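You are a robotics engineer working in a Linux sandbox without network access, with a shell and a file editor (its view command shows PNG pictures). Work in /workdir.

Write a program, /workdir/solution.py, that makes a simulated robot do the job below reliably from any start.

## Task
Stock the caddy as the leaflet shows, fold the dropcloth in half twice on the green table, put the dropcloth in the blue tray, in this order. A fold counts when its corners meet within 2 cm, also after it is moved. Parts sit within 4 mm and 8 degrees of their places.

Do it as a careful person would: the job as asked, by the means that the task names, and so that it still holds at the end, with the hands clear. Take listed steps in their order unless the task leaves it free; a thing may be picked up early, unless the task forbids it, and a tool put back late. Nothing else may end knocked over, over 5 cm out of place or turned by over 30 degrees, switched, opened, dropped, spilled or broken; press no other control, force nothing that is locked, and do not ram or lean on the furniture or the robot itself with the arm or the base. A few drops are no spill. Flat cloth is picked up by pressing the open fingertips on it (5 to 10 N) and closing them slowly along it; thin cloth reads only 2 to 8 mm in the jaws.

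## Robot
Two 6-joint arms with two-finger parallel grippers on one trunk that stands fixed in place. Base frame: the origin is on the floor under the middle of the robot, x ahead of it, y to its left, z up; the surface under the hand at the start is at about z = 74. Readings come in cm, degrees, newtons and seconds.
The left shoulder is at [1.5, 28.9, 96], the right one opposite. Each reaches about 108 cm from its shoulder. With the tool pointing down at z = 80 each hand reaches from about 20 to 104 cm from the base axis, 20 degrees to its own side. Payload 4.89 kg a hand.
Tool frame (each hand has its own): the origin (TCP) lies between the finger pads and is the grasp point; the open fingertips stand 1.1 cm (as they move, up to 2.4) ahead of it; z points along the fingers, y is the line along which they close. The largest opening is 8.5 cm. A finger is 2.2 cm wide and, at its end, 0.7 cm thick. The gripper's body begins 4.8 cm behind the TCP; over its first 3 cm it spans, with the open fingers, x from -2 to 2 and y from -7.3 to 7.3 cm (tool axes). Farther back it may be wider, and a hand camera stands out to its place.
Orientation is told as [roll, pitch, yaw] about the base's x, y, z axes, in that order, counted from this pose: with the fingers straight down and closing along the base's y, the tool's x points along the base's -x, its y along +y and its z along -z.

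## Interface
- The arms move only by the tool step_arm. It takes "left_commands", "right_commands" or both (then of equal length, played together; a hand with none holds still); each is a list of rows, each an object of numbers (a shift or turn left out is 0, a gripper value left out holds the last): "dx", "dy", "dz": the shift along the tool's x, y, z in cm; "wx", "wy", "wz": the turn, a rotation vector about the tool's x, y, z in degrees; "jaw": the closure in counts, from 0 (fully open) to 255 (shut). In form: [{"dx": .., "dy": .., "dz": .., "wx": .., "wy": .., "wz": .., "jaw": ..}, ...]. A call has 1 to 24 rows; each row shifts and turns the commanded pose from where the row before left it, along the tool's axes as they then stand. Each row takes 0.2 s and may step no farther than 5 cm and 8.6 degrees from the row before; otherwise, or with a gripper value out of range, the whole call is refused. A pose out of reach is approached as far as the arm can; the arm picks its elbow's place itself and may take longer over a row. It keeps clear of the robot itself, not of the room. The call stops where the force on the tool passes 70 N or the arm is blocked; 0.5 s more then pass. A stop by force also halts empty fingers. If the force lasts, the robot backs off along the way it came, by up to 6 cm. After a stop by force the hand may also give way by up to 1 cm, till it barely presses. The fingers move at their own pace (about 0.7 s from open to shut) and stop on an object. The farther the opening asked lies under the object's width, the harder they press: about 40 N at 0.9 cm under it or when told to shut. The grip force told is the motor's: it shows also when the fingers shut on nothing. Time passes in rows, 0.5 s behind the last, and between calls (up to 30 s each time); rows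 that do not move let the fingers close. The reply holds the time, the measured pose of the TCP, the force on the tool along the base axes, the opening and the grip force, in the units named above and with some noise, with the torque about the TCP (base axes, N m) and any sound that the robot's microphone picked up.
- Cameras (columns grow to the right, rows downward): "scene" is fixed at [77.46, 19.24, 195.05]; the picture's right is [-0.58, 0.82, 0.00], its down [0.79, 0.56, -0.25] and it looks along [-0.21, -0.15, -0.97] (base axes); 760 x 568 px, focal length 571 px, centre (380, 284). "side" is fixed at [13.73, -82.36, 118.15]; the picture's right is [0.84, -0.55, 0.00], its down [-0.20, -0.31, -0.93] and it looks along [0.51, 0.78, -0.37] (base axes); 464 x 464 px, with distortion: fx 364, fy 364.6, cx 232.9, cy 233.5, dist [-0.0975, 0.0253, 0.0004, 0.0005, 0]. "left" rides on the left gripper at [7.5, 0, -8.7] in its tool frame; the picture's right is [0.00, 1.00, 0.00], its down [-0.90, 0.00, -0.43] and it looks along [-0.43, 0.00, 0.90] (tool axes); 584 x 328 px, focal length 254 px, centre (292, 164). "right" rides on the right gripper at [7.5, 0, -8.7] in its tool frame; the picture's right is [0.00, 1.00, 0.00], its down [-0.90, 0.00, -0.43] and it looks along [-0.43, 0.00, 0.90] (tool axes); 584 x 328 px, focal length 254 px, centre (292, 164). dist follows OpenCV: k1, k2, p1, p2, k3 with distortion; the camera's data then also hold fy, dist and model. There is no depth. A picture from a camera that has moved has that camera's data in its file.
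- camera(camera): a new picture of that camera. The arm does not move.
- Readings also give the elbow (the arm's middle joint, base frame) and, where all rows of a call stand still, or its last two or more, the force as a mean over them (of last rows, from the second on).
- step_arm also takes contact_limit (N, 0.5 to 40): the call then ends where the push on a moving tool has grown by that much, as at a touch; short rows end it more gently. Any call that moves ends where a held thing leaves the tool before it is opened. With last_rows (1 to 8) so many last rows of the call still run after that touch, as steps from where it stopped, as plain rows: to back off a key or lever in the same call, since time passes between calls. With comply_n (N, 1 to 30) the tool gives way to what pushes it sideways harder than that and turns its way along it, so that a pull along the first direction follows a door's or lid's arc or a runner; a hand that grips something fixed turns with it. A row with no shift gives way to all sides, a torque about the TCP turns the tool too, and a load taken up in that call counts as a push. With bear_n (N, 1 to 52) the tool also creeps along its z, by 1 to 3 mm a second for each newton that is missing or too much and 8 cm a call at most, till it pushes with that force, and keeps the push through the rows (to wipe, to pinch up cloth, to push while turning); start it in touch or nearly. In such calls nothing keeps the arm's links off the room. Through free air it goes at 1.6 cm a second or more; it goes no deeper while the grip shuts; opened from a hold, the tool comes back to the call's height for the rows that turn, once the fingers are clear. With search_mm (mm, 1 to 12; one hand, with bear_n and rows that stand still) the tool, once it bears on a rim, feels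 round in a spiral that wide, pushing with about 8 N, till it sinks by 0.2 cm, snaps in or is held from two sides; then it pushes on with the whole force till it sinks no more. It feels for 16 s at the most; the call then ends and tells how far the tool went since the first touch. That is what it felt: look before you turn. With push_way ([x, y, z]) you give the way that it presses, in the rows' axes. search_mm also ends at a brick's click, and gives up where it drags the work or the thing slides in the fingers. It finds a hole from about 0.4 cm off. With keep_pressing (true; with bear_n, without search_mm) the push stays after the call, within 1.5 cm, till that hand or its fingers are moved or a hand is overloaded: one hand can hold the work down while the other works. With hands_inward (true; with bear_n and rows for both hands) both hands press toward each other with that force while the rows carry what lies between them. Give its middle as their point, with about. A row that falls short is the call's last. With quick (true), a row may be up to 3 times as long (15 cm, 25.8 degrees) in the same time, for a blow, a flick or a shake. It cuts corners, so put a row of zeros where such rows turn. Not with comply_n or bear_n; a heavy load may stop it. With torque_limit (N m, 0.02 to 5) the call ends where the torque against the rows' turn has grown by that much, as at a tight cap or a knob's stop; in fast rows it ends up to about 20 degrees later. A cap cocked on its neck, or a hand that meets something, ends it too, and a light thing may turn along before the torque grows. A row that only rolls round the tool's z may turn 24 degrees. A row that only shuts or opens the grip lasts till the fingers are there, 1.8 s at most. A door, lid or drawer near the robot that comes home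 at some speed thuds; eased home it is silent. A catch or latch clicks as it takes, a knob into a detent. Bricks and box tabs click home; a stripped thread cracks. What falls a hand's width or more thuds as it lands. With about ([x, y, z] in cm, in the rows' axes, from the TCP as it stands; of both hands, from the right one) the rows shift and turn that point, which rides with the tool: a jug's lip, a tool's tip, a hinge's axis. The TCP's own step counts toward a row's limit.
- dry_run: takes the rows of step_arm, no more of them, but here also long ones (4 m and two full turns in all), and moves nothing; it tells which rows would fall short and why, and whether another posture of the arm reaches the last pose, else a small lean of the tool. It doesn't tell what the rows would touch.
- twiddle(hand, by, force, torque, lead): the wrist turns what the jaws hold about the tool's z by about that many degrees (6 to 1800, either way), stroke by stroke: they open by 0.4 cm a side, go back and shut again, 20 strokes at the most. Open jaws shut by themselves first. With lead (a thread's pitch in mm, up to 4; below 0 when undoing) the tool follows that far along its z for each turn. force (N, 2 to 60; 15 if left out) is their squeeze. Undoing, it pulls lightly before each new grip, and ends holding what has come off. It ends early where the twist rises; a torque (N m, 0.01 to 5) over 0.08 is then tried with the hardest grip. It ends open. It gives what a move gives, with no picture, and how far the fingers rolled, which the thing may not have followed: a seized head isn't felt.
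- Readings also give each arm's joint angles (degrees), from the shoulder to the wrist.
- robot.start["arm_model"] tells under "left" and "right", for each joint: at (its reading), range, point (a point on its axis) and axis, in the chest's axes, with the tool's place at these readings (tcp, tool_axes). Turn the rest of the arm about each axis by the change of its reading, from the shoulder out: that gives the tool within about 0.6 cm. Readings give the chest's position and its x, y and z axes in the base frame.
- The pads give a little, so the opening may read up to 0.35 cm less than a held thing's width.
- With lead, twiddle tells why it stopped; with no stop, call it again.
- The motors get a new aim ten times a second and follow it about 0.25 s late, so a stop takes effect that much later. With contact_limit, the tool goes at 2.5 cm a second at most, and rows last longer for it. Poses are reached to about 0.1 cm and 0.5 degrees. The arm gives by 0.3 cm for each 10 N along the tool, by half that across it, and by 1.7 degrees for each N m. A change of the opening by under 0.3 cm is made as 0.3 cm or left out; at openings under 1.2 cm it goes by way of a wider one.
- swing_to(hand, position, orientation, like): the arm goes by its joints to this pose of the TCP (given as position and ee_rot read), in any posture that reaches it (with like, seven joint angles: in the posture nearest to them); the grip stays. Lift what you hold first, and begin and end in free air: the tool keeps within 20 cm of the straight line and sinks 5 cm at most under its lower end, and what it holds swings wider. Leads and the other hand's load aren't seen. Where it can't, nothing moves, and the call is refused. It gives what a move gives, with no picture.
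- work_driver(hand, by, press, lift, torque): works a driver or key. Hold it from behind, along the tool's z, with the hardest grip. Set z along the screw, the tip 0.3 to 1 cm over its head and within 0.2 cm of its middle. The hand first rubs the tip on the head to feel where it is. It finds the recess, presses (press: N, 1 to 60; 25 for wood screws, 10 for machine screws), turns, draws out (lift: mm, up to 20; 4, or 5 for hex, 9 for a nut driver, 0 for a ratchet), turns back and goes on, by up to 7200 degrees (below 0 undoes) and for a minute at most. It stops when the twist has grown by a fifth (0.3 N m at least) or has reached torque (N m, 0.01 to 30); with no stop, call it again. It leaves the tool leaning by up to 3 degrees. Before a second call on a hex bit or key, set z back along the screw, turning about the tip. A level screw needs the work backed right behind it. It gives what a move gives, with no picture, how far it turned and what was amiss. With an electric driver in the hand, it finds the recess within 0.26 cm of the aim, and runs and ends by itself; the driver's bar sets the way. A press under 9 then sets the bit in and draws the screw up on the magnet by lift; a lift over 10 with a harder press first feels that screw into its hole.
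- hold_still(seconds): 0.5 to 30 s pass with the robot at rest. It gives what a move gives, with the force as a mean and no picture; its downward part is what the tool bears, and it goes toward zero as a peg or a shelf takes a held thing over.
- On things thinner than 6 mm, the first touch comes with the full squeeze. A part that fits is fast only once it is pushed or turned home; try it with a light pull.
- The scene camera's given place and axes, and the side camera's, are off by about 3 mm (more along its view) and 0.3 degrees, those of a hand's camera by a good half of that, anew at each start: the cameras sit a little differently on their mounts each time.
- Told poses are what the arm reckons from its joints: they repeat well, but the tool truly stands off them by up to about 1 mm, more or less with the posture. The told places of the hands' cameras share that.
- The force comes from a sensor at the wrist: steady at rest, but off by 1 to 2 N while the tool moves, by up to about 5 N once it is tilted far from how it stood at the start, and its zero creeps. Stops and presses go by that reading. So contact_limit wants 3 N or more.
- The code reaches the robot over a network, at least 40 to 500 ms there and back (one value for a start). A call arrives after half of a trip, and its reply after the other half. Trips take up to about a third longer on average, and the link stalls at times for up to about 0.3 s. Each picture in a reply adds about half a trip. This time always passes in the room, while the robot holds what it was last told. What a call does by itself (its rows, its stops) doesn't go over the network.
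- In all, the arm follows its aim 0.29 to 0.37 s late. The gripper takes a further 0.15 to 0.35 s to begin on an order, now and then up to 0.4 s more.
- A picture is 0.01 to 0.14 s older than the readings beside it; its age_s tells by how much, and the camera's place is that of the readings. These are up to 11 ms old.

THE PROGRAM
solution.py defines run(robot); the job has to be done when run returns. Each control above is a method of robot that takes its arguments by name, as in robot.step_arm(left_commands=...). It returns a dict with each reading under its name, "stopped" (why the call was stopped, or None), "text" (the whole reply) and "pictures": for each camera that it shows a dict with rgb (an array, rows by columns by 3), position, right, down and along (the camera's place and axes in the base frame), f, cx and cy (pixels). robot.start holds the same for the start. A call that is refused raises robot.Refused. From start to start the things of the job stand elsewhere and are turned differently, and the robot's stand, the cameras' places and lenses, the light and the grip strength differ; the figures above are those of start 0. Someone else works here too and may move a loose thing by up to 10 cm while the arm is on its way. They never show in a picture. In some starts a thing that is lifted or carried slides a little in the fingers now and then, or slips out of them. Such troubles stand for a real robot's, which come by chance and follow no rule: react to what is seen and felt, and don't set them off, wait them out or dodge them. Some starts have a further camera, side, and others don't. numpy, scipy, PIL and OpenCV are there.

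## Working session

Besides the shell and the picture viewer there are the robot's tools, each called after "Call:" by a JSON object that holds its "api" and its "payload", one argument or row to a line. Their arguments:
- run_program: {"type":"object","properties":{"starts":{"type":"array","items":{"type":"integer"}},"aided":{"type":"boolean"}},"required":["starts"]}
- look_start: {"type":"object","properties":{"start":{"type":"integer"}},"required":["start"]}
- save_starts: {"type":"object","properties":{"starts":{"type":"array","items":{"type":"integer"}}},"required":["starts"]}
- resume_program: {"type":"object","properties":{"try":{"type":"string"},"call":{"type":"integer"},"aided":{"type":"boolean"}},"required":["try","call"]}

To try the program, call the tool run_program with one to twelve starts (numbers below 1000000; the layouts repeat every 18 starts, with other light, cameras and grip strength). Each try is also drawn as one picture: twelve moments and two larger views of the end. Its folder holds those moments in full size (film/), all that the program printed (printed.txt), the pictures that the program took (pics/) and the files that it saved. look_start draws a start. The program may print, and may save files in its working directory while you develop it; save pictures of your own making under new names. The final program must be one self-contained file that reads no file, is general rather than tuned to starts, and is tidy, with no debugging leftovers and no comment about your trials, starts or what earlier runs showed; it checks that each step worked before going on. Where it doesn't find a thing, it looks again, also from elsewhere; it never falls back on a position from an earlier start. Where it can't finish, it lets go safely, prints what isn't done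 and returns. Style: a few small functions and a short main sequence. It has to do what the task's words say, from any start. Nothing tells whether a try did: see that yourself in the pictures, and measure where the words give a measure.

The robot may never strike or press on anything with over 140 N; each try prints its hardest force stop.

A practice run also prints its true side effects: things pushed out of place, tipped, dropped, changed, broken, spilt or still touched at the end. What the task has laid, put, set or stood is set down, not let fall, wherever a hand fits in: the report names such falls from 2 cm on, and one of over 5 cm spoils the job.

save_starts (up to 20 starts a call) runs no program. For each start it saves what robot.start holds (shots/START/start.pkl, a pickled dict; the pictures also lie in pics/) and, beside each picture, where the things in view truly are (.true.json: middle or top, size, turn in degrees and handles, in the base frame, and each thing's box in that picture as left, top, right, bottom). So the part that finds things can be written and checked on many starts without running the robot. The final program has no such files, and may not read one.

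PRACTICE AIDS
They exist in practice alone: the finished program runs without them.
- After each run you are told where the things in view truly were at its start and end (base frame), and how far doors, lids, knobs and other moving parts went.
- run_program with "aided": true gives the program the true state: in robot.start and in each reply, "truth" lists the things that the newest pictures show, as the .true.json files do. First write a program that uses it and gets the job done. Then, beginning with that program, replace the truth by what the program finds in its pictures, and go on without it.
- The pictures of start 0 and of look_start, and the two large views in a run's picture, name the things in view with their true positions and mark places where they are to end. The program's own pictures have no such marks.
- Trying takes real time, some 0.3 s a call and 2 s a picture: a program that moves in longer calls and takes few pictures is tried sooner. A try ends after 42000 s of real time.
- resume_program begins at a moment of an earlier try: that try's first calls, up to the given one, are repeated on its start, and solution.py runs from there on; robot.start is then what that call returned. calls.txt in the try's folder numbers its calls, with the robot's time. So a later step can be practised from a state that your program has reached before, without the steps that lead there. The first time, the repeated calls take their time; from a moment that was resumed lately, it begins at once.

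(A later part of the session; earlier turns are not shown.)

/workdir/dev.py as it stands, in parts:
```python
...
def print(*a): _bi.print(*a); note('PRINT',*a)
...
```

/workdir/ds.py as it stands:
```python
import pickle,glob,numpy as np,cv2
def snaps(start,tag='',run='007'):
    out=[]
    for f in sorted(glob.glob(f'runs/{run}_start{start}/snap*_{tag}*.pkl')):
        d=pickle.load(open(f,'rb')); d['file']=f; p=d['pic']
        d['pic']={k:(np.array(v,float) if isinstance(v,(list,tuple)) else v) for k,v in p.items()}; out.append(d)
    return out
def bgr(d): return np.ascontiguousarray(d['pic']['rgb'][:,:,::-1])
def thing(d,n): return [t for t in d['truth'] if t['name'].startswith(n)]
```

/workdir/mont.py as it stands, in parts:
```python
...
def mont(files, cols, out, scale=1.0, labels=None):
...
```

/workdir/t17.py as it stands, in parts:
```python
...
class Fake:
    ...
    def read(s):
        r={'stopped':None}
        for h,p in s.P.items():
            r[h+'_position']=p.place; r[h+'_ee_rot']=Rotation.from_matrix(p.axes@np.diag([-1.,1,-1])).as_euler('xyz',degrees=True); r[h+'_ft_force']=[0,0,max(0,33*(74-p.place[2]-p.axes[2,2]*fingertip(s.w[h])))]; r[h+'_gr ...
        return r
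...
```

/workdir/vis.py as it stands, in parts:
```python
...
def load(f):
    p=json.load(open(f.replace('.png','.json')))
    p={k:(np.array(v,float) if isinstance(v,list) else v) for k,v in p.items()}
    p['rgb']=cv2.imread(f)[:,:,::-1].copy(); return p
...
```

View /workdir/v/a.png

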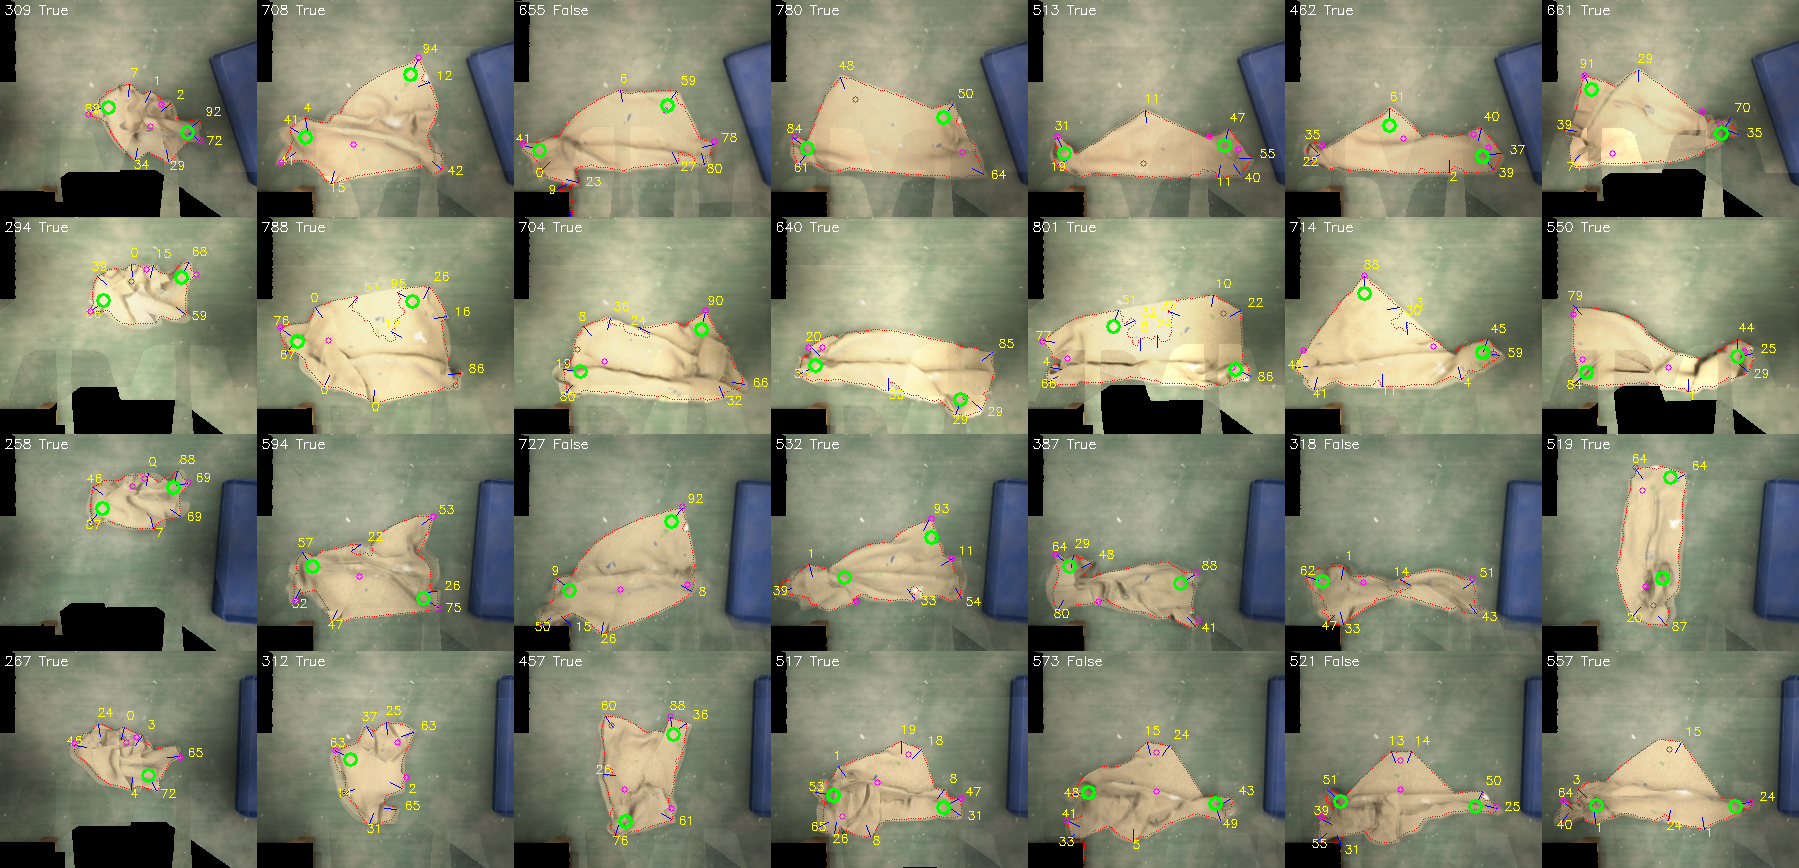

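```bash
cd /workdir; grep -v "^  " runs/015_start54/log.txt | sed -n '/STOCKED/,$p' | cut -c1-260 | head -70; ls runs/015_start54 | head -20; ls runs/015_start54/pics | wc -l; ls runs/015_start54/film
```

```text
STOCKED (True True True True True True True True True)
tray ([59.61 51.15] 18.43 [14.79 10.81] 2 74.00 78.00 0)
sheet 310.08 True (([61.3   4.99] 0.58) ([63.66 31.89] 1.08) ([68.71 31.96] 1.15))
CLOTH seen ((59.60 22.50 74.10) (62.10 4.30 76.00) (65.20 19.80 81.40) (68.70 32.10 74.10)) 0.18 82.60 sides [18.47 16.7  14.73 13.23] diag [ 9.59 28.64]
SPREAD ([66.63 28.85] [60.35  9.13]) 5.02 45 True
PINCH ((l [66.63 28.85] [ 0.7  -0.72] 1.12 23.10) (r [60.35  9.13] [-0.22  0.97] 0.32 23.90))
TAUT 34.17 1.15 0.32
CLOTH hung ((34.80 21.60 88.30) (32.20 -9.80 121.80) (32.40 6.20 120.10) (35.70 30.00 112.50)) 0.19 122.20 sides [45.99 16.09 25.2  25.63] diag [35.41 41.02]
RELEASE ((l [74.75 26.51 76.96] 1.15) (r [67.39 -6.26 77.06] 0.32))
sheet 708.61 True (([ 73.52 -10.62] 0.53) ([48.38 22.43] 0.82) ([63.35 -6.26] 0.78))
CLOTH seen ((47.90 22.50 74.10) (74.30 -11.80 76.70) (69.80 6.30 74.30) (72.50 28.60 74.10)) 0.41 79.30 sides [43.36 18.8  22.46 25.35] diag [27.24 40.52]
SPREAD ([52.17 20.5 ] [68.05 -5.82]) -28.88 45 True
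PINCH ((l [52.17 20.5 ] [ 0.89 -0.45] 0.19 24.10) (r [68.05 -5.82] [0.48 0.88] 0.45 23.60))
TAUT 36.51 0.19 0.45
CLOTH hung ((32.50 30.80 117.40) (33.60 -13.90 109.80) (34.40 -0.10 113.50) (38.30 20.50 90.80)) 0.17 122.80 sides [45.35 14.31 30.9  29.11] diag [31.2  39.58]
RELEASE ((l [70.26 28.12 76.93] 0.19) (r [71.74 -8.03 77.01] 0.45))
sheet 657.25 False (([69.76 32.13] 0.82) ([74.61 29.94] 0.98))
CLOTH seen ((69.10 32.10 76.00) (69.50 -15.70 74.60) (80.00 -1.50 74.70) (61.10 19.90 74.10)) 0.38 79.90 sides [47.82 17.66 28.56 14.71] diag [35.35 36.58]
SPREAD ([60.08 20.37] [ 71.2 -11.6]) -19.31 45 True
PINCH ((l [60.08 20.37] [ 0.84 -0.54] 0.35 24.10) (r [ 71.2 -11.6] [0.3  0.95] 0.32 23.90))
TAUT 41.31 0.35 0.29
CLOTH hung ((35.30 27.30 96.50) (33.90 -13.00 119.00) (39.00 4.30 95.40) (33.50 30.70 119.00)) 0.19 121.30 sides [46.18 29.7  35.84 22.83] diag [23.32 43.7 ]
RELEASE ((l [71.18 30.61 77.08] 0.35) (r [ 71.   -10.52  77.07] 0.29))
sheet 779.30 True (([77.18 35.12] 0.64) ([59.43 27.55] 0.76) ([ 74.9  -10.99] 1.14) ([52.81 -0.45] 0.93))
CLOTH seen ((59.00 27.20 75.20) (67.80 -12.10 74.50) (58.40 3.30 74.10) (71.70 30.00 74.30)) 0.44 78.40 sides [40.28 18.05 29.83 13.04] diag [23.93 42.28]
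SPREAD ([63.06 25.34] [70.63 -8.89]) -12.22 45 True
PINCH ((l [63.06 25.34] [ 0.85 -0.52] 0.32 23.70) (r [70.63 -8.89] [0.61 0.8 ] 0.48 24.20))
TAUT 37.83 0.32 0.48
CLOTH hung ((31.20 29.10 117.80) (32.60 -9.60 117.70) (43.40 5.30 101.90) (33.50 31.30 109.40)) 0.19 121.50 sides [38.73 24.25 28.81  8.98] diag [31.11 41.74]
RELEASE ((l [71.01 28.57 77.15] 0.32) (r [71.17 -8.56 77.01] 0.48))
sheet 512.28 True (([73.31 37.93] 0.73) ([ 73.77 -11.19] 0.89))
CLOTH seen ((67.70 27.40 75.10) (67.70 -10.40 74.40) (74.50 10.90 74.10) (71.00 34.70 74.50)) 0.30 77.80 sides [37.81 22.36 24.06  8.03] diag [17.87 45.22]
SPREAD ([70.09 31.14] [71.87 -8.86]) -2.65 45 True
PINCH ((l [70.09 31.14] [ 0.96 -0.27] 0.32 23.80) (r [71.87 -8.86] [0.92 0.4 ] 0.48 23.80))
TAUT 41.33 0.32 0.48
CLOTH hung ((33.10 28.60 121.10) (33.20 -10.50 118.30) (36.70 4.00 99.40) (31.10 31.90 113.80)) 0.17 121.90 sides [39.2  24.08 31.89  8.26] diag [33.   42.69]
RELEASE ((l [71.13 30.47 77.  ] 0.32) (r [ 70.98 -10.32  77.08] 0.48))
sheet 462.15 True (([60.75  8.16] 1.05) ([65.79 31.26] 0.96) ([72.01 36.13] 0.97) ([76.42 33.72] 1.17))
CLOTH seen ((67.30 29.30 76.10) (70.00 -8.40 74.10) (68.30 11.70 74.10) (70.60 33.00 74.30)) 0.27 78.50 sides [37.85 20.17 21.42  5.27] diag [17.74 41.4 ]
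SPREAD ([72.81 31.47] [65.    8.22]) 31.52 45 True
PINCH ((l [72.81 31.47] [-0.85 -0.53] 0.61 10.70) (r [65.    8.22] [1.   0.01] 0.29 23.50))
TAUT 29.05 0.45 0.29
CLOTH hung ((27.40 24.80 116.20) (39.90 -6.10 86.40) (34.90 -1.50 118.90) (30.00 24.70 121.40)) 0.14 121.40 sides [44.71 33.2  26.77  5.81] diag [27.48 47.66]
RELEASE ((l [65.64 24.01 77.  ] 0.45) (r [72.2  -4.12 76.98] 0.29))
sheet 660.29 True (([52.28 -7.42] 0.30) ([ 74.82 -10.35] 1.02) ([51.15  6.28] 0.88))
CLOTH seen ((61.50 22.20 77.90) (52.40 -7.30 75.10) (72.10 -0.40 76.10) (64.70 26.60 78.20)) 0.36 78.50 sides [31.   20.9  28.07  5.45] diag [25.03 36.2 ]
SPREAD ([66.86 26.95] [56.02 -5.4 ]) 16.65 45 True
PINCH ((l [66.86 26.95] [ 0.86 -0.51] 1.34 21.30) (r [56.02 -5.4 ] [0.88 0.48] 0.35 24.10))
TAUT 41.45 0.29 0.35
CLOTH hung ((31.90 23.40 92.20) (31.40 -11.60 118.70) (34.10 -6.00 92.40) (35.00 32.90 122.50)) 0.20 122.50 sides [43.9  27.02 49.19 31.91] diag [29.48 44.81]
RELEASE ((l [71.73 30.57 76.92] 0.29) (r [ 70.44 -10.59  77.05] 0.35))
sheet 789.17 True (([56.82 -5.56] 0.29) ([50.57 23.58] 0.59))
CLOTH seen ((50.70 23.10 74.60) (68.30 -13.00 74.10) (56.90 -6.50 75.50) (77.90 34.70 74.10)) 0.44 78.70 sides [40.16 13.2  46.26 29.57] diag [30.26 48.66]
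hem ([75.88 35.29] [50.57 23.58] [ 0.42 -0.91] 1 27.88) 22.01
SPREAD ([74.07 30.55] [53.77 20.49]) 65.17 50 False
PINCH ((l [74.07 30.55] [ 0.42 -0.91] 0.29 23.70) (r [53.77 20.49] [ 0.42 -0.91] 0.26 23.90))
CLOTH hung ((32.70 -3.30 122.80) (36.20 4.60 79.20) (35.40 18.00 82.90) (30.70 25.00 122.90)) 0.10 127.00 sides [44.45 13.92 40.88 28.37] diag [45.31 48.54]
RELEASE ((l [69.76 21.13 77.02] 0.29) (r [70.35 -1.06 76.94] 0.26))
EXC fold1 Traceback (most recent call last):
<run_path>.Unfinished: the cloth could not be opened

calls.txt
film
film.png
log.txt
pics
printed.txt
snap001_study_bench.pkl
snap002_study_bench.pkl
snap003_study_bench.pkl
snap004_study_bench.pkl
snap005_survey_views.pkl
snap006_survey_views.pkl
snap007_survey_views.pkl
snap008_survey_views.pkl
snap009_survey_views.pkl
snap010_locate_part.pkl
snap011_pick_up.pkl
snap012_measure_held.pkl
snap013_advance.pkl
snap014_locate_part.pkl
210
00_0s.png
01_27s.png
02_78s.png
03_120s.png
04_170s.png
05_243s.png
06_387s.png
07_508s.png
08_633s.png
09_722s.png
10_782s.png
11_842s.png
```

```bash
cd /workdir; ls runs | head -50 | tr '\n' ' '; echo; cat dv.py; cat mont.py; cat x1.py | head -60
```

```text
002_start0 003_start0 004_start0 005_start12 005_start16 005_start9 006_start1 007_start18 007_start19 007_start20 007_start21 007_start22 007_start23 007_start24 007_start25 007_start26 007_start27 007_start28 007_start29 008_start0 009_start18 009_start22 009_start25 009_start34 010_start18 011_start25 012_start18 012_start19 012_start20 012_start21 012_start22 012_start23 012_start24 012_start25 012_start26 012_start27 012_start28 012_start29 013_start22 014_start42 014_start43 014_start44 014_start45 014_start46 014_start47 014_start48 014_start49 014_start50 014_start51 014_start52 
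import glob
def note(*a): pass
for f in sorted(glob.glob('/workdir/src/p[1-8]*.py')): exec(compile(open(f).read(),f,'exec'))
from ds import *
from mont import mont
import time
np.set_printoptions(precision=2,suppress=True,linewidth=200)
def P(d,err=None): return Picture(d['pic'],Pose(*d['tcp']),d['w']).correct(d.get('err',np.zeros(6)) if err is None else err)
def draw(pic,edges,solids=(),gain=1,s=2,col=(0,0,255),im=None):
    if im is None: im=cv2.resize((np.clip(pic.rgb[:,:,::-1]*gain/255,0,1)**0.7*255).astype(np.uint8),None,fx=s,fy=s,interpolation=cv2.INTER_CUBIC)
    for u,v in pic.pixels(edges[pic.shows(edges[:,0],solids),0]): cv2.circle(im,(int(u*s*16-8),int(v*s*16-8)),10,col,-1,cv2.LINE_AA,4)
    return im
def bench_at(cx,cy): return Bench(vec(cx,cy,0),vec(cx-13.4,cy-19.9),vec(cx+35.8,cy+3),[])
def show_sheet(pics,bench,sheet=None,c=None,half=(30,36),cell=0.15,marks=()):
    grid=level_grid(bench.corner+(30,62),half,TABLE+0.2,cell)
    acc=np.zeros(grid.shape); n=np.zeros(grid.shape[:2])
    for p in pics:
        s=p.shows(grid); acc+=p.colours(grid)*s[...,None]; n+=s
    im=np.ascontiguousarray((acc/np.maximum(n,1)[...,None]).astype(np.uint8)[:,:,::-1])
    px=lambda xy:tuple(int(v) for v in ((xy[:2]-grid[0,0,:2])/cell)[::-1])
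    if sheet:
        for q in sheet.outline[::3]: cv2.circle(im,px(q),0,(0,0,255))
        for t in sheet.tips: cv2.line(im,px(t.xy),px(t.xy+3*t.inward),(255,0,0),1); cv2.putText(im,'%d'%(t.quality*100),px(t.xy-2*t.inward),0,0.4,(0,255,255))
        cv2.putText(im,'%d %s'%(sheet.area,sheet.whole),(4,14),0,0.45,(255,255,255))
    if c is not None:
        for k,q in enumerate(c): cv2.circle(im,px(vec(*q)),3,(255,0,255),1)
    for q in marks: cv2.circle(im,px(vec(*q)),6,(0,255,0),2)
    return im
import sys, cv2, numpy as np
def mont(files, cols, out, scale=1.0, labels=None):
    ims=[cv2.imread(f) if isinstance(f,str) else f for f in files]
    ims=[cv2.resize(i,None,fx=scale,fy=scale,interpolation=cv2.INTER_CUBIC if scale>1 else cv2.INTER_AREA) for i in ims]
    h=max(i.shape[0] for i in ims); w=max(i.shape[1] for i in ims)
    rows=(len(ims)+cols-1)//cols
    M=np.zeros((rows*h,cols*w,3),np.uint8)
    for k,i in enumerate(ims):
        r,c=divmod(k,cols); M[r*h:r*h+i.shape[0],c*w:c*w+i.shape[1]]=i
        if labels is not None: cv2.putText(M,str(labels[k]),(c*w+4,r*h+18),0,0.6,(0,255,255),2)
    cv2.imwrite(out,M)
def run(robot):
    arms=begin(robot); c=truth(arms,'start'); tx,ty=arms.mid; L,R=LEFT,RIGHT
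    arms.view(R,vec(tx-8,ty+2,TABLE+45),0,15,1.5)
    park(arms,R)
    u=unit((c[1]-c[3])[:2])
    pinch(arms,{L:(c[3,:2]+2.0*u,tool_axes(yaw_along(u)))},snap=True,hover=12)
    holder=L
    for attempt in range(3):
        hang_and_trail(arms,holder); free=OTHER[holder]
        c=truth(arms,'kite'); k=np.argmin(c[:,1]*SIDE[holder])
        arms.view(free,vec(tx-10,ty-4-SIDE[holder]*12,TABLE+35),0,15,1.5)
        u=vec(0,SIDE[holder])
        pinch(arms,{free:(c[k,:2]+2.0*u,tool_axes(0))},snap=True)
        up(arms,[free],5,step=2); arms.look(free)
        held=norm(c-arms.pose(holder).place).min(); note('holder is from its corner',held)
        if held<5: break
        arms.move(holder,Pose(vec(arms.aim[holder].place[:2]-(0,SIDE[holder]*6),88),arms.aim[holder].axes))
        arms.grip([holder],4); park(arms,holder); holder=free
    A={h:tool_axes() for h in SIDE}
    yc=ty-3
    arms.go({h:[Pose(vec(tx-18,yc+SIDE[h]*20,102),A[h])] for h in SIDE})
    sep=stretch(arms,vec(tx-24,yc,107),A,(42,56))-1
    truth(arms,'diag')
    arms.go({h:[Pose(vec(tx-24,yc+SIDE[h]*sep/2,104),A[h]),Pose(vec(tx+3,yc+SIDE[h]*sep/2,78.5 if h==R else 84),A[h])] for h in SIDE},step=3)
    release(arms,[R],dz=14)
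    c=truth(arms,'triangle')
    arms.view(R,vec(tx-14,ty-4,TABLE+36),0,15,1.5)
    a=norm(c-arms.pose(L).place).argmin(); k=min(((a+1)%4,(a-1)%4),key=lambda k:c[k,1])
    u=unit(unit((c[(k+1)%4]-c[k])[:2])+unit((c[k-1]-c[k])[:2]))
    pinch(arms,{R:(c[k,:2]+2.0*u,tool_axes(yaw_along(u,60)))},snap=True)
    yc=ty-5
    arms.go({R:[shifted(arms.aim[R],(0,0,5)),Pose(vec(tx-20,yc-14,100),tool_axes(45))],L:[shifted(arms.aim[L],(-1,-1,3)),Pose(vec(tx-14,yc+16,100),tool_axes(-20))]},step=(2,4))
    A={R:tool_axes(45),L:tool_axes(-45)}
    sep=stretch(arms,vec(tx-29,yc,116),A,(28,43))-0.7
    truth(arms,'edge')
    arms.go({h:[Pose(vec(tx-29,yc+SIDE[h]*sep/2,110),A[h]),Pose(vec(tx+3,yc+SIDE[h]*sep/2,79.5),A[h]),Pose(vec(tx+6,yc+SIDE[h]*sep/2,77.5),A[h])] for h in SIDE},step=3)
    truth(arms,'held flat'); arms.look(L); arms.look(R)
    release(arms,[L,R],dz=12); arms.look(L); arms.look(R)
    park(arms,L,1.5)
    arms.view(R,vec(tx-6,ty-5,TABLE+50),0,15,1.5)
    park(arms,R)
    truth(arms,'flat')
```

View /workdir/runs/015_start65/film.png

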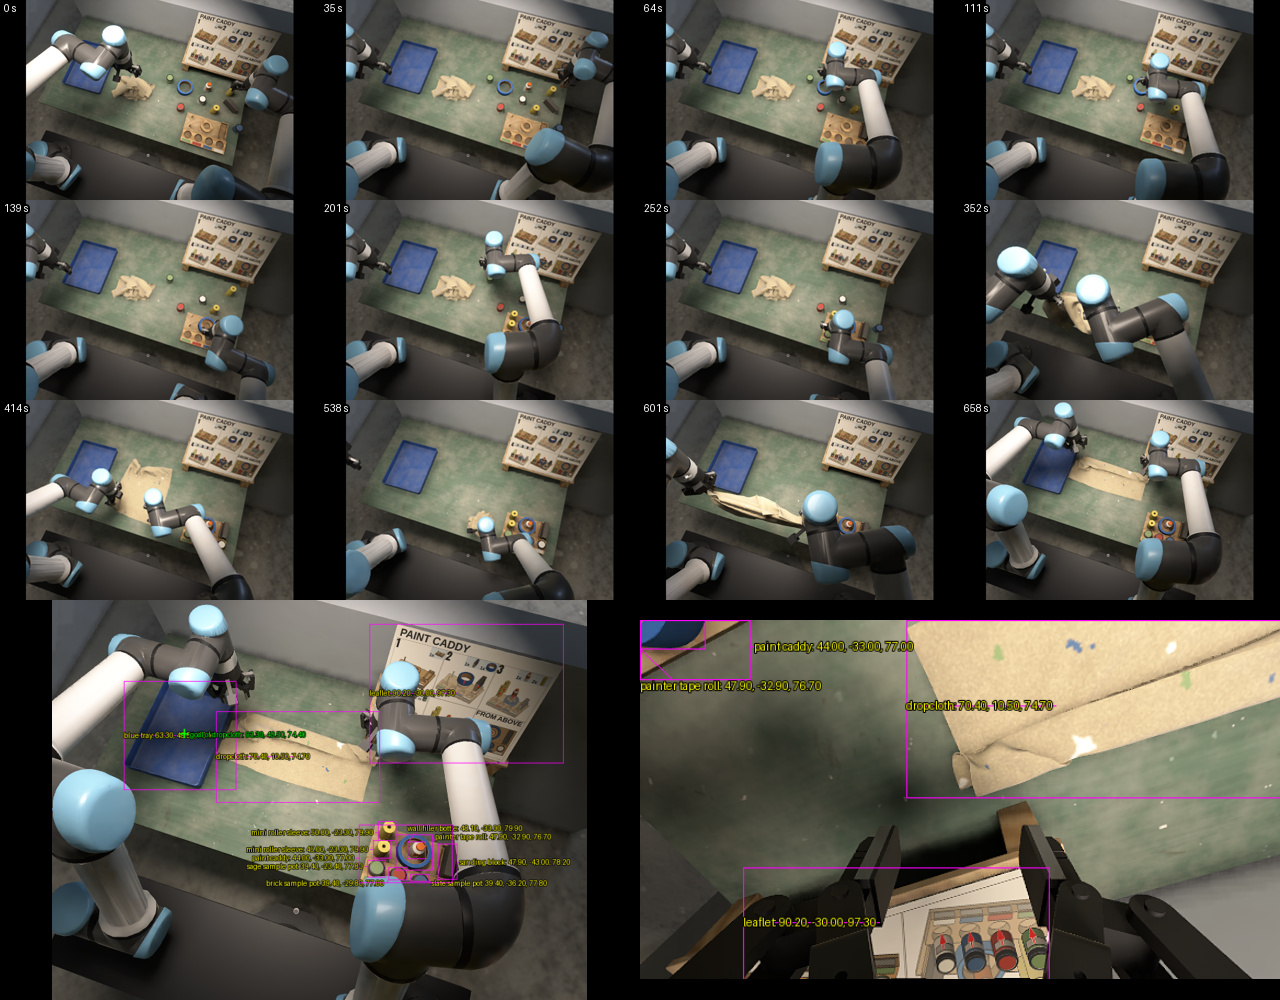

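```bash
cd /workdir; for r in 010_start18 011_start25; do echo == $r; ls runs/$r | tr '\n' ' '; echo; grep -v "^  " runs/$r/log.txt | cut -c1-220 | head -30; done; ls runs/011_start25/film runs/005_start9/film
```

```text
== 010_start18
calls.txt film film.png log.txt pics printed.txt snap001_run.pkl snap002_pinch.pkl snap003_run.pkl snap004_pinch.pkl snap005_run.pkl snap006_run.pkl solution.py 
CLOTH start ((59.60 22.50 74.10) (62.10 4.30 76.00) (65.20 19.80 81.40) (68.70 32.10 74.10)) 0.18 82.60 sides [18.47 16.7  14.73 13.23] {}
CLOTH hang ((62.80 -3.10 100.30) (63.90 -5.10 79.80) (48.10 -10.10 96.10) (55.80 -3.90 131.20)) 0.13 132.30 sides [20.63 23.24 36.47 31.69] {}
CLOTH kite ((61.20 15.40 74.30) (66.10 2.10 74.40) (50.70 19.90 74.10) (55.10 31.20 96.80)) 0.22 98.10 sides [14.17 23.54 25.74 28.16] {}
holder is from its corner 2.58
SEP 56.07
CLOTH diag ((47.60 31.70 76.70) (58.50 14.90 74.30) (42.30 32.70 74.10) (41.90 40.20 104.20)) 0.23 106.60 sides [20.17 24.07 31.02 29.34] {}
CLOTH triangle ((48.90 30.30 75.90) (58.50 14.90 74.30) (41.90 32.60 74.10) (68.70 39.80 81.30)) 0.25 84.30 sides [18.22 24.27 28.67 22.62] {}
== 011_start25
calls.txt film film.png log.txt pics printed.txt snap001_run.pkl snap002_pinch.pkl snap003_run.pkl snap004_pinch.pkl snap005_run.pkl snap006_run.pkl snap007_pinch.pkl snap008_run.pkl snap009_run.pkl snap010_run.pkl snap011_run.pkl snap012_run.pkl solution.py 
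CLOTH start ((45.10 13.00 74.10) (47.60 -3.10 77.60) (48.60 14.00 80.90) (53.80 24.70 74.10)) 0.16 82.30 sides [16.66 17.44 13.7  14.58] {}
CLOTH hang ((56.10 -7.10 99.90) (57.30 -7.30 78.30) (46.60 -16.50 94.10) (49.70 -9.30 131.00)) 0.13 132.30 sides [21.63 21.18 37.72 31.83] {}
CLOTH kite ((55.50 12.90 74.30) (60.20 -2.90 74.30) (48.20 6.60 74.10) (49.50 25.90 96.60)) 0.22 98.30 sides [16.48 15.31 29.67 26.5 ] {}
holder is from its corner 2.50
SEP 56.01
CLOTH diag ((39.00 27.00 74.30) (52.20 7.10 74.30) (38.50 17.20 74.50) (36.30 35.10 104.40)) 0.24 106.90 sides [23.88 17.02 34.92 31.29] {}
CLOTH triangle ((43.00 26.50 75.80) (51.20 6.40 74.30) (38.60 18.90 74.10) (63.30 34.40 81.30)) 0.29 83.80 sides [21.76 17.75 30.04 22.47] {}
SEP 42.67
CLOTH edge ((30.60 27.40 81.90) (41.80 6.20 74.30) (29.10 26.30 74.10) (31.40 26.60 113.60)) 0.22 116.10 sides [25.15 23.78 39.57 31.72] {}
CLOTH held flat ((39.20 27.60 75.70) (41.80 5.70 74.30) (34.10 27.60 74.20) (66.50 26.10 75.10)) 0.33 79.30 sides [22.1  23.21 32.45 27.35] {}
CLOTH flat ((39.10 27.70 75.70) (41.80 5.70 74.30) (34.00 27.60 74.10) (67.40 26.60 74.10)) 0.34 79.30 sides [22.21 23.25 33.41 28.37] {}
runs/005_start9/film:
00_0s.png
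01_7s.png
02_12s.png
03_24s.png
04_43s.png
05_45s.png
06_52s.png
07_59s.png
08_67s.png
09_73s.png
10_79s.png
11_80s.png

runs/011_start25/film:
00_0s.png
01_24s.png
02_61s.png
03_85s.png
04_110s.png
05_142s.png
06_181s.png
07_225s.png
08_286s.png
09_320s.png
10_368s.png
11_390s.png
```

View /workdir/runs/005_start9/film.png

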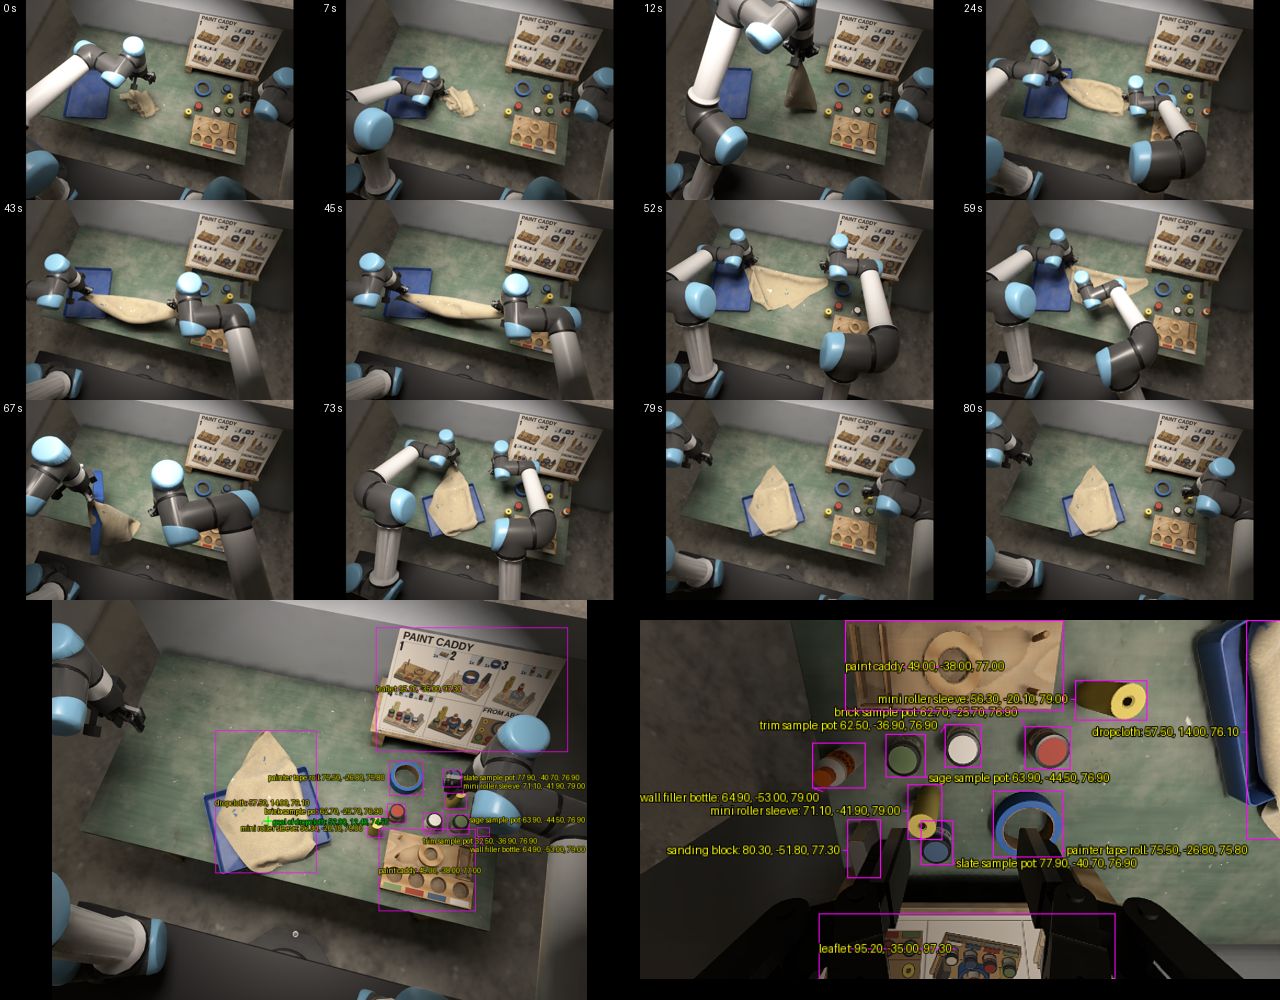

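```bash
cd /workdir
grep -h -B1 "^TAUT" runs/015_*/log.txt | grep -v "^--" | paste - - | sed -E 's/.*F (\[[^]]*\]) w ([0-9.]*) ([0-9.]*) t [0-9.]* [0-9]* (.{0,30}).*TAUT/\1 \4 TAUT/' | head -50; grep -c "left the tool" runs/015_*/log.txt; grep -h "left the tool" runs/015_*/log.txt | awk '{print $2}' | sort | uniq -c
```

```text
[0.7, 1.7, -0.5] stopped in row 20 (left hand): TAUT 34.17 1.15 0.32
[0.6, 1.8, -0.4] stopped in row 11 (right hand) TAUT 36.51 0.19 0.45
[0.3, 0.9, -0.3] 	 TAUT 41.31 0.35 0.29
[0.7, 2.0, 0.4] stopped in row 7 (right hand): TAUT 37.83 0.32 0.48
[0.4, 1.8, -0.1] 	 TAUT 41.33 0.32 0.48
[0.2, 1.7, 0.1] stopped in row 9 (right hand): TAUT 29.05 0.45 0.29
[0.8, 1.0, -0.7] 	 TAUT 41.45 0.29 0.35
[0.3, 1.8, -0.7] stopped in row 21 (right hand) TAUT 34.04 0.48 0.92
[0.0, 2.2, -0.5] stopped in row 11 (right hand) TAUT 36.60 0.20 0.28
[-0.1, 1.4, -0.5] stopped in row 14 (right hand) TAUT 40.85 0.24 0.28
[0.6, 0.9, -0.8] stopped in row 5 (left hand):  TAUT 38.44 0.36 0.64
[-0.5, 2.0, -0.6] stopped in row 12 (left hand): TAUT 38.92 0.28 0.24
[0.3, 0.5, -0.6] stopped in row 10 (left hand): TAUT 38.48 0.40 0.24
[0.3, 1.2, -0.8] stopped in row 5 (right hand): TAUT 39.21 0.28 0.60
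[-0.4, 0.3, -1.1] stopped in row 4 (left hand):  TAUT 31.53 0.60 0.28
[0.0, 1.4, -0.4] stopped in row 21 (left hand): TAUT 33.06 0.17 0.32
[0.0, 2.1, -0.4] stopped in row 11 (right hand) TAUT 31.30 0.23 0.35
[-0.6, 1.1, -0.3] stopped in row 4 (right hand): TAUT 29.62 0.29 0.49
[-0.7, 3.2, -0.7] stopped in row 3 (left hand):  TAUT 29.93 0.29 0.49
[-0.4, -0.2, -0.4] stopped in row 4 (left hand):  TAUT 28.92 0.72 0.52
[-0.3, 2.3, -0.4] stopped in row 5 (left hand):  TAUT 31.27 1.16 0.43
[-1.1, 2.2, -1.1] stopped in row 4 (right hand): TAUT 30.55 0.67 0.49
[0.9, 2.1, 0.5] stopped in row 21 (right hand) TAUT 32.11 0.40 0.32
[0.1, 4.8, 0.5] stopped in row 3 (left hand):  TAUT 28.63 0.76 0.48
[-0.2, 1.9, 0.4] stopped in row 9 (left hand):  TAUT 35.36 0.21 0.48
[-0.6, 1.3, 0.8] stopped in row 8 (right hand): TAUT 32.11 0.76 0.61
[-0.6, 2.1, 0.3] stopped in row 10 (left hand): TAUT 36.42 0.32 0.32
[0.7, 2.8, -0.6] stopped in row 10 (right hand) TAUT 30.00 0.68 0.47
[0.7, 3.4, 0.0] stopped in row 6 (right hand): TAUT 29.66 0.33 0.72
[0.0, 3.3, -0.6] stopped in row 6 (right hand): TAUT 34.48 0.28 0.60
[0.3, 2.1, 0.0] stopped in row 7 (right hand): TAUT 36.75 0.28 0.53
[0.2, 3.0, -0.5] stopped in row 11 (right hand) TAUT 40.42 0.28 0.60
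[0.3, 2.2, 0.1] stopped in row 15 (left hand): TAUT 40.67 0.20 0.33
[0.3, 2.2, -0.3] stopped in row 18 (right hand) TAUT 31.27 0.35 0.33
[-0.7, 2.5, -0.2] stopped in row 15 (left hand): TAUT 38.15 0.28 0.28
[-0.1, 1.5, -0.4] stopped in row 6 (right hand): TAUT 29.49 0.72 0.28
[-0.1, 2.5, -0.7] stopped in row 6 (right hand): TAUT 30.17 0.35 0.35
[0.6, 1.2, -0.4] stopped in row 11 (left hand): TAUT 42.27 0.40 0.40
[-0.1, 2.3, -1.6] stopped in row 21 (right hand) TAUT 34.05 0.72 0.31
[-0.8, 2.7, -0.5] stopped in row 4 (right hand): TAUT 33.39 0.29 0.72
[-0.3, 2.2, -1.8] stopped in row 12 (left hand): TAUT 34.07 0.67 0.65
[-0.3, 2.5, -1.5] stopped in row 6 (right hand): TAUT 35.39 0.72 0.43
[-0.1, 3.7, 0.1] stopped in row 24 (left hand): TAUT 44.69 0.77 0.24
[-0.3, 2.3, 0.3] stopped in row 7 (left hand):  TAUT 37.79 0.53 0.31
[-0.3, 2.4, -0.6] stopped in row 19 (right hand) TAUT 33.77 0.21 0.25
[-0.6, 2.7, -0.7] stopped in row 8 (left hand):  TAUT 35.67 0.21 0.40
[-0.2, 2.6, -0.6] stopped in row 11 (right hand) TAUT 33.31 0.61 0.72
[0.0, 1.2, -0.4] stopped in row 18 (left hand): TAUT 41.87 0.47 0.25
[-0.4, 2.1, -0.6] stopped in row 9 (left hand):  TAUT 40.81 0.32 0.11
[0.2, 1.7, -0.6] stopped in row 20 (right hand) TAUT 33.29 0.14 0.29
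runs/015_start54/log.txt:4
runs/015_start55/log.txt:0
runs/015_start56/log.txt:2
runs/015_start57/log.txt:0
runs/015_start58/log.txt:0
runs/015_start59/log.txt:0
runs/015_start60/log.txt:2
runs/015_start61/log.txt:2
runs/015_start62/log.txt:0
runs/015_start63/log.txt:0
runs/015_start64/log.txt:2
runs/015_start65/log.txt:6
      1 filler
      8 nudge
      2 pick_up
      1 sample
      4 sweep
      2 take_hold
```

```bash
cd /workdir; grep -v "^  >" runs/015_start65/log.txt | sed -n '/FOLD1/,$p' | cut -c1-250 | head -40
```

```text
FOLD1 ([74.68 -4.11] [73.82 26.76]) -1.60 [34.45  6.08] [-1.  0.]
  snap 75 take_hold r
  snap 76 take_hold l
PINCH ((r [74.68 -4.11] [-1.   -0.03] 1.08 30.40) (l [73.82 26.76] [-1.   -0.03] 0.24 35.50))
  snap 77 take_hold r
  snap 78 take_hold l
CLOTH pinched ((38.90 -8.90 74.10) (71.00 -5.30 74.60) (71.40 22.70 74.70) (36.20 26.10 74.10)) 0.69 78.30 sides [32.31 28.   35.37 35.1 ] diag [45.33 46.87]
CLOTH hung ((28.00 -13.80 87.70) (29.70 -10.60 115.90) (30.50 17.00 119.50) (27.30 21.30 85.30)) 0.10 126.30 sides [28.43 27.85 34.62 35.19] diag [44.34 44.27]
  snap 79 fold_lengthwise l
  snap 80 fold_lengthwise r
TARGETS [40.29 21.14] None (([50.04  7.4 ] 12.58) ([49.41  0.14] 2.57) ([ 59.49 -12.8 ] 0.09) ([40.29 21.14] 0.12) ([51.78 22.55] 0.37) ([ 43.23 -13.97] 0.15) ([58.61 22.89] 0.33) ([51.53 14.02] 2.89) ([47.81 21.68] 0.70) ([55.65  6.79] 2.45))
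CLOTH laid ((43.20 -13.90 74.10) (50.30 -10.80 82.50) (51.90 16.90 85.90) (40.50 21.10 74.10)) 0.35 92.90 sides [11.43 27.95 16.94 35.1 ] diag [34.11 34.41]
PRINT opening the cloth: the lower half of the cloth does not lie flat
RELEASE ((l [50.42 21.24 78.49] 0.24) (r [50.53 -9.17 78.65] 1.08))
  snap 81 look_down l
  snap 82 look_down r
sheet 600.99 True (([40.76 20.79] 0.36) ([ 59.59 -13.02] 0.11) ([ 42.95 -13.81] 0.33) ([59.13 22.73] 0.37))
CLOTH seen ((43.20 -13.90 74.10) (45.30 -10.90 74.30) (49.70 19.10 74.40) (40.50 21.20 74.10)) 0.35 76.80 sides [ 3.67 30.32  9.44 35.2 ] diag [33.64 32.46]
FOLD1 ([42.85 19.32] [ 44.85 -12.09]) -3.63 [59.45  6.08] [1. 0.]
  snap 83 take_hold l
  snap 84 take_hold r
PINCH ((l [42.85 19.32] [1.   0.06] 0.73 31.40) (r [ 44.85 -12.09] [1.   0.06] 0.29 35.30))
  snap 85 take_hold l
  snap 86 take_hold r
CLOTH pinched ((48.30 -13.00 76.40) (48.30 -11.20 77.30) (50.00 20.20 74.50) (41.30 19.70 74.10)) 0.31 80.10 sides [ 2.01 31.57  8.72 33.52] diag [33.3  31.84]
CLOTH hung ((64.40 -10.50 124.30) (64.40 -8.80 125.20) (59.80 -4.90 96.30) (63.90 -13.50 96.00)) 0.10 128.00 sides [ 1.92 29.52  9.53 28.46] diag [28.92 29.58]
  snap 87 fold_lengthwise l
  snap 88 fold_lengthwise r
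TARGETS None None (([ 48.35 -17.38] 0.36) ([ 32.48 -12.67] 1.07) ([43.06  1.31] 2.53) ([32.24 -1.32] 0.73) ([49.8  -5.46] 1.06) ([ 41.78 -17.45] 2.74))
CLOTH laid ((43.40 -10.60 90.80) (43.40 -8.80 91.70) (40.90 -4.90 74.20) (34.20 -7.40 74.10)) 0.10 94.50 sides [ 2.01 18.1   7.15 19.33] diag [17.73 19.91]
PRINT opening the cloth: the cloth slipped out of the fingers
RELEASE ((r [43.37 -9.51 78.59] 0.29))
  snap 89 look_down l
  snap 90 look_down r
  snap 91 look_down l
  snap 92 look_down r
  snap 93 look_down l
  snap 94 look_down r
sheet 172.19 True (([ 31.76 -11.49] 0.45) ([47.93 -3.01] 0.88))
CLOTH seen ((42.50 -11.90 77.90) (44.60 -9.70 78.90) (40.60 -5.00 74.50) (34.00 -7.40 74.10)) 0.11 84.80 sides [ 3.2   7.58  7.03 10.34] diag [ 7.92 11.86]
```

```bash
cd /workdir; cat > t25.py <<'E'
import glob,re,numpy as np,collections
D=collections.defaultdict(list);A=collections.defaultdict(list)
for f in glob.glob('runs/01[2-5]_*/log.txt'):
    k=int(re.search(r'start(\d+)',f).group(1))%18; area=None
    for l in open(f):
        if l.startswith('sheet'): area=float(l.split()[1])
        if l.startswith('CLOTH'):
            m=re.search(r'sides \[([^\]]*)\]',l)
            if m: D[k].append(list(map(float,m.group(1).split())))
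            m=re.search(r'\)\) ([0-9.]+) ',l)
            if m and area and 'seen' in l and area>600: A[k].append(area/float(m.group(1)))
for k in sorted(D):
    a=np.array(D[k]); print(k,len(a),np.sort(a[:,[0,2]].ravel())[-3:],np.sort(a[:,[1,3]].ravel())[-4:],np.median(A[k]).round())
E
python3 t25.py; python3 - <<'E'
exec(open('/workdir/dv.py').read())
fs=sorted(glob.glob('/workdir/runs/015_start65/snap0[78][0-9]*.pkl'))
ims=[]
for f in fs:
    k=int(f.split('snap')[1][:3])
    if k in (75,76,77,78,79,80):
        d=pickle.load(open(f,'rb')); ims.append(d['pic']['rgb'][:,:,::-1].copy())
mont(ims,2,'/workdir/v/a.png',1.5)
E
```

```text
0 16 [46.26 47.82 49.19] [29.57 29.7  31.91 33.2 ] 1771.0
1 34 [46.24 47.16 48.41] [32.02 32.33 32.64 33.19] 1708.0
2 24 [38.07 41.04 42.8 ] [25.85 28.49 29.08 31.91] 1710.0
3 32 [44.63 45.24 45.89] [34.34 34.35 34.63 34.7 ] 1771.0
4 34 [43.35 44.69 46.3 ] [33.32 33.41 33.41 33.49] 1744.0
5 23 [45.03 46.16 47.12] [28.58 28.6  28.94 30.45] 1768.0
6 43 [44.69 44.94 48.57] [29.86 30.47 30.66 31.87] 1797.0
7 16 [45.55 47.09 47.73] [28.94 29.37 29.58 33.55] 1779.0
8 59 [49.49 49.55 50.02] [33.73 33.79 34.43 34.89] 1761.0
9 36 [48.02 48.45 49.06] [28.78 29.39 29.52 31.97] 1748.0
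10 61 [47.96 48.95 49.04] [32.03 32.41 32.46 34.17] 1856.0
11 59 [48.19 48.19 48.56] [35.1  35.1  35.19 35.2 ] 1757.0
12 28 [47.15 48.14 48.63] [29.26 29.51 31.1  31.54] 1730.0
13 13 [34.28 34.64 40.84] [17.38 19.77 27.36 31.32] nan
14 26 [42.9  44.2  44.79] [30.65 31.46 31.92 32.53] 1781.0
15 17 [49.99 50.39 50.39] [30.12 30.51 30.95 31.01] 1742.0
16 27 [50.05 50.05 50.41] [28.   28.32 32.34 34.5 ] 1732.0
17 9 [15.97 15.97 15.97] [17.05 17.05 17.05 17.05] nan
numpy/_core/fromnumeric.py:3860: RuntimeWarning: Mean of empty slice.
  return _methods._mean(a, axis=axis, dtype=dtype,
numpy/_core/_methods.py:144: RuntimeWarning: invalid value encountered in scalar divide
  ret = ret.dtype.type(ret / rcount)
```

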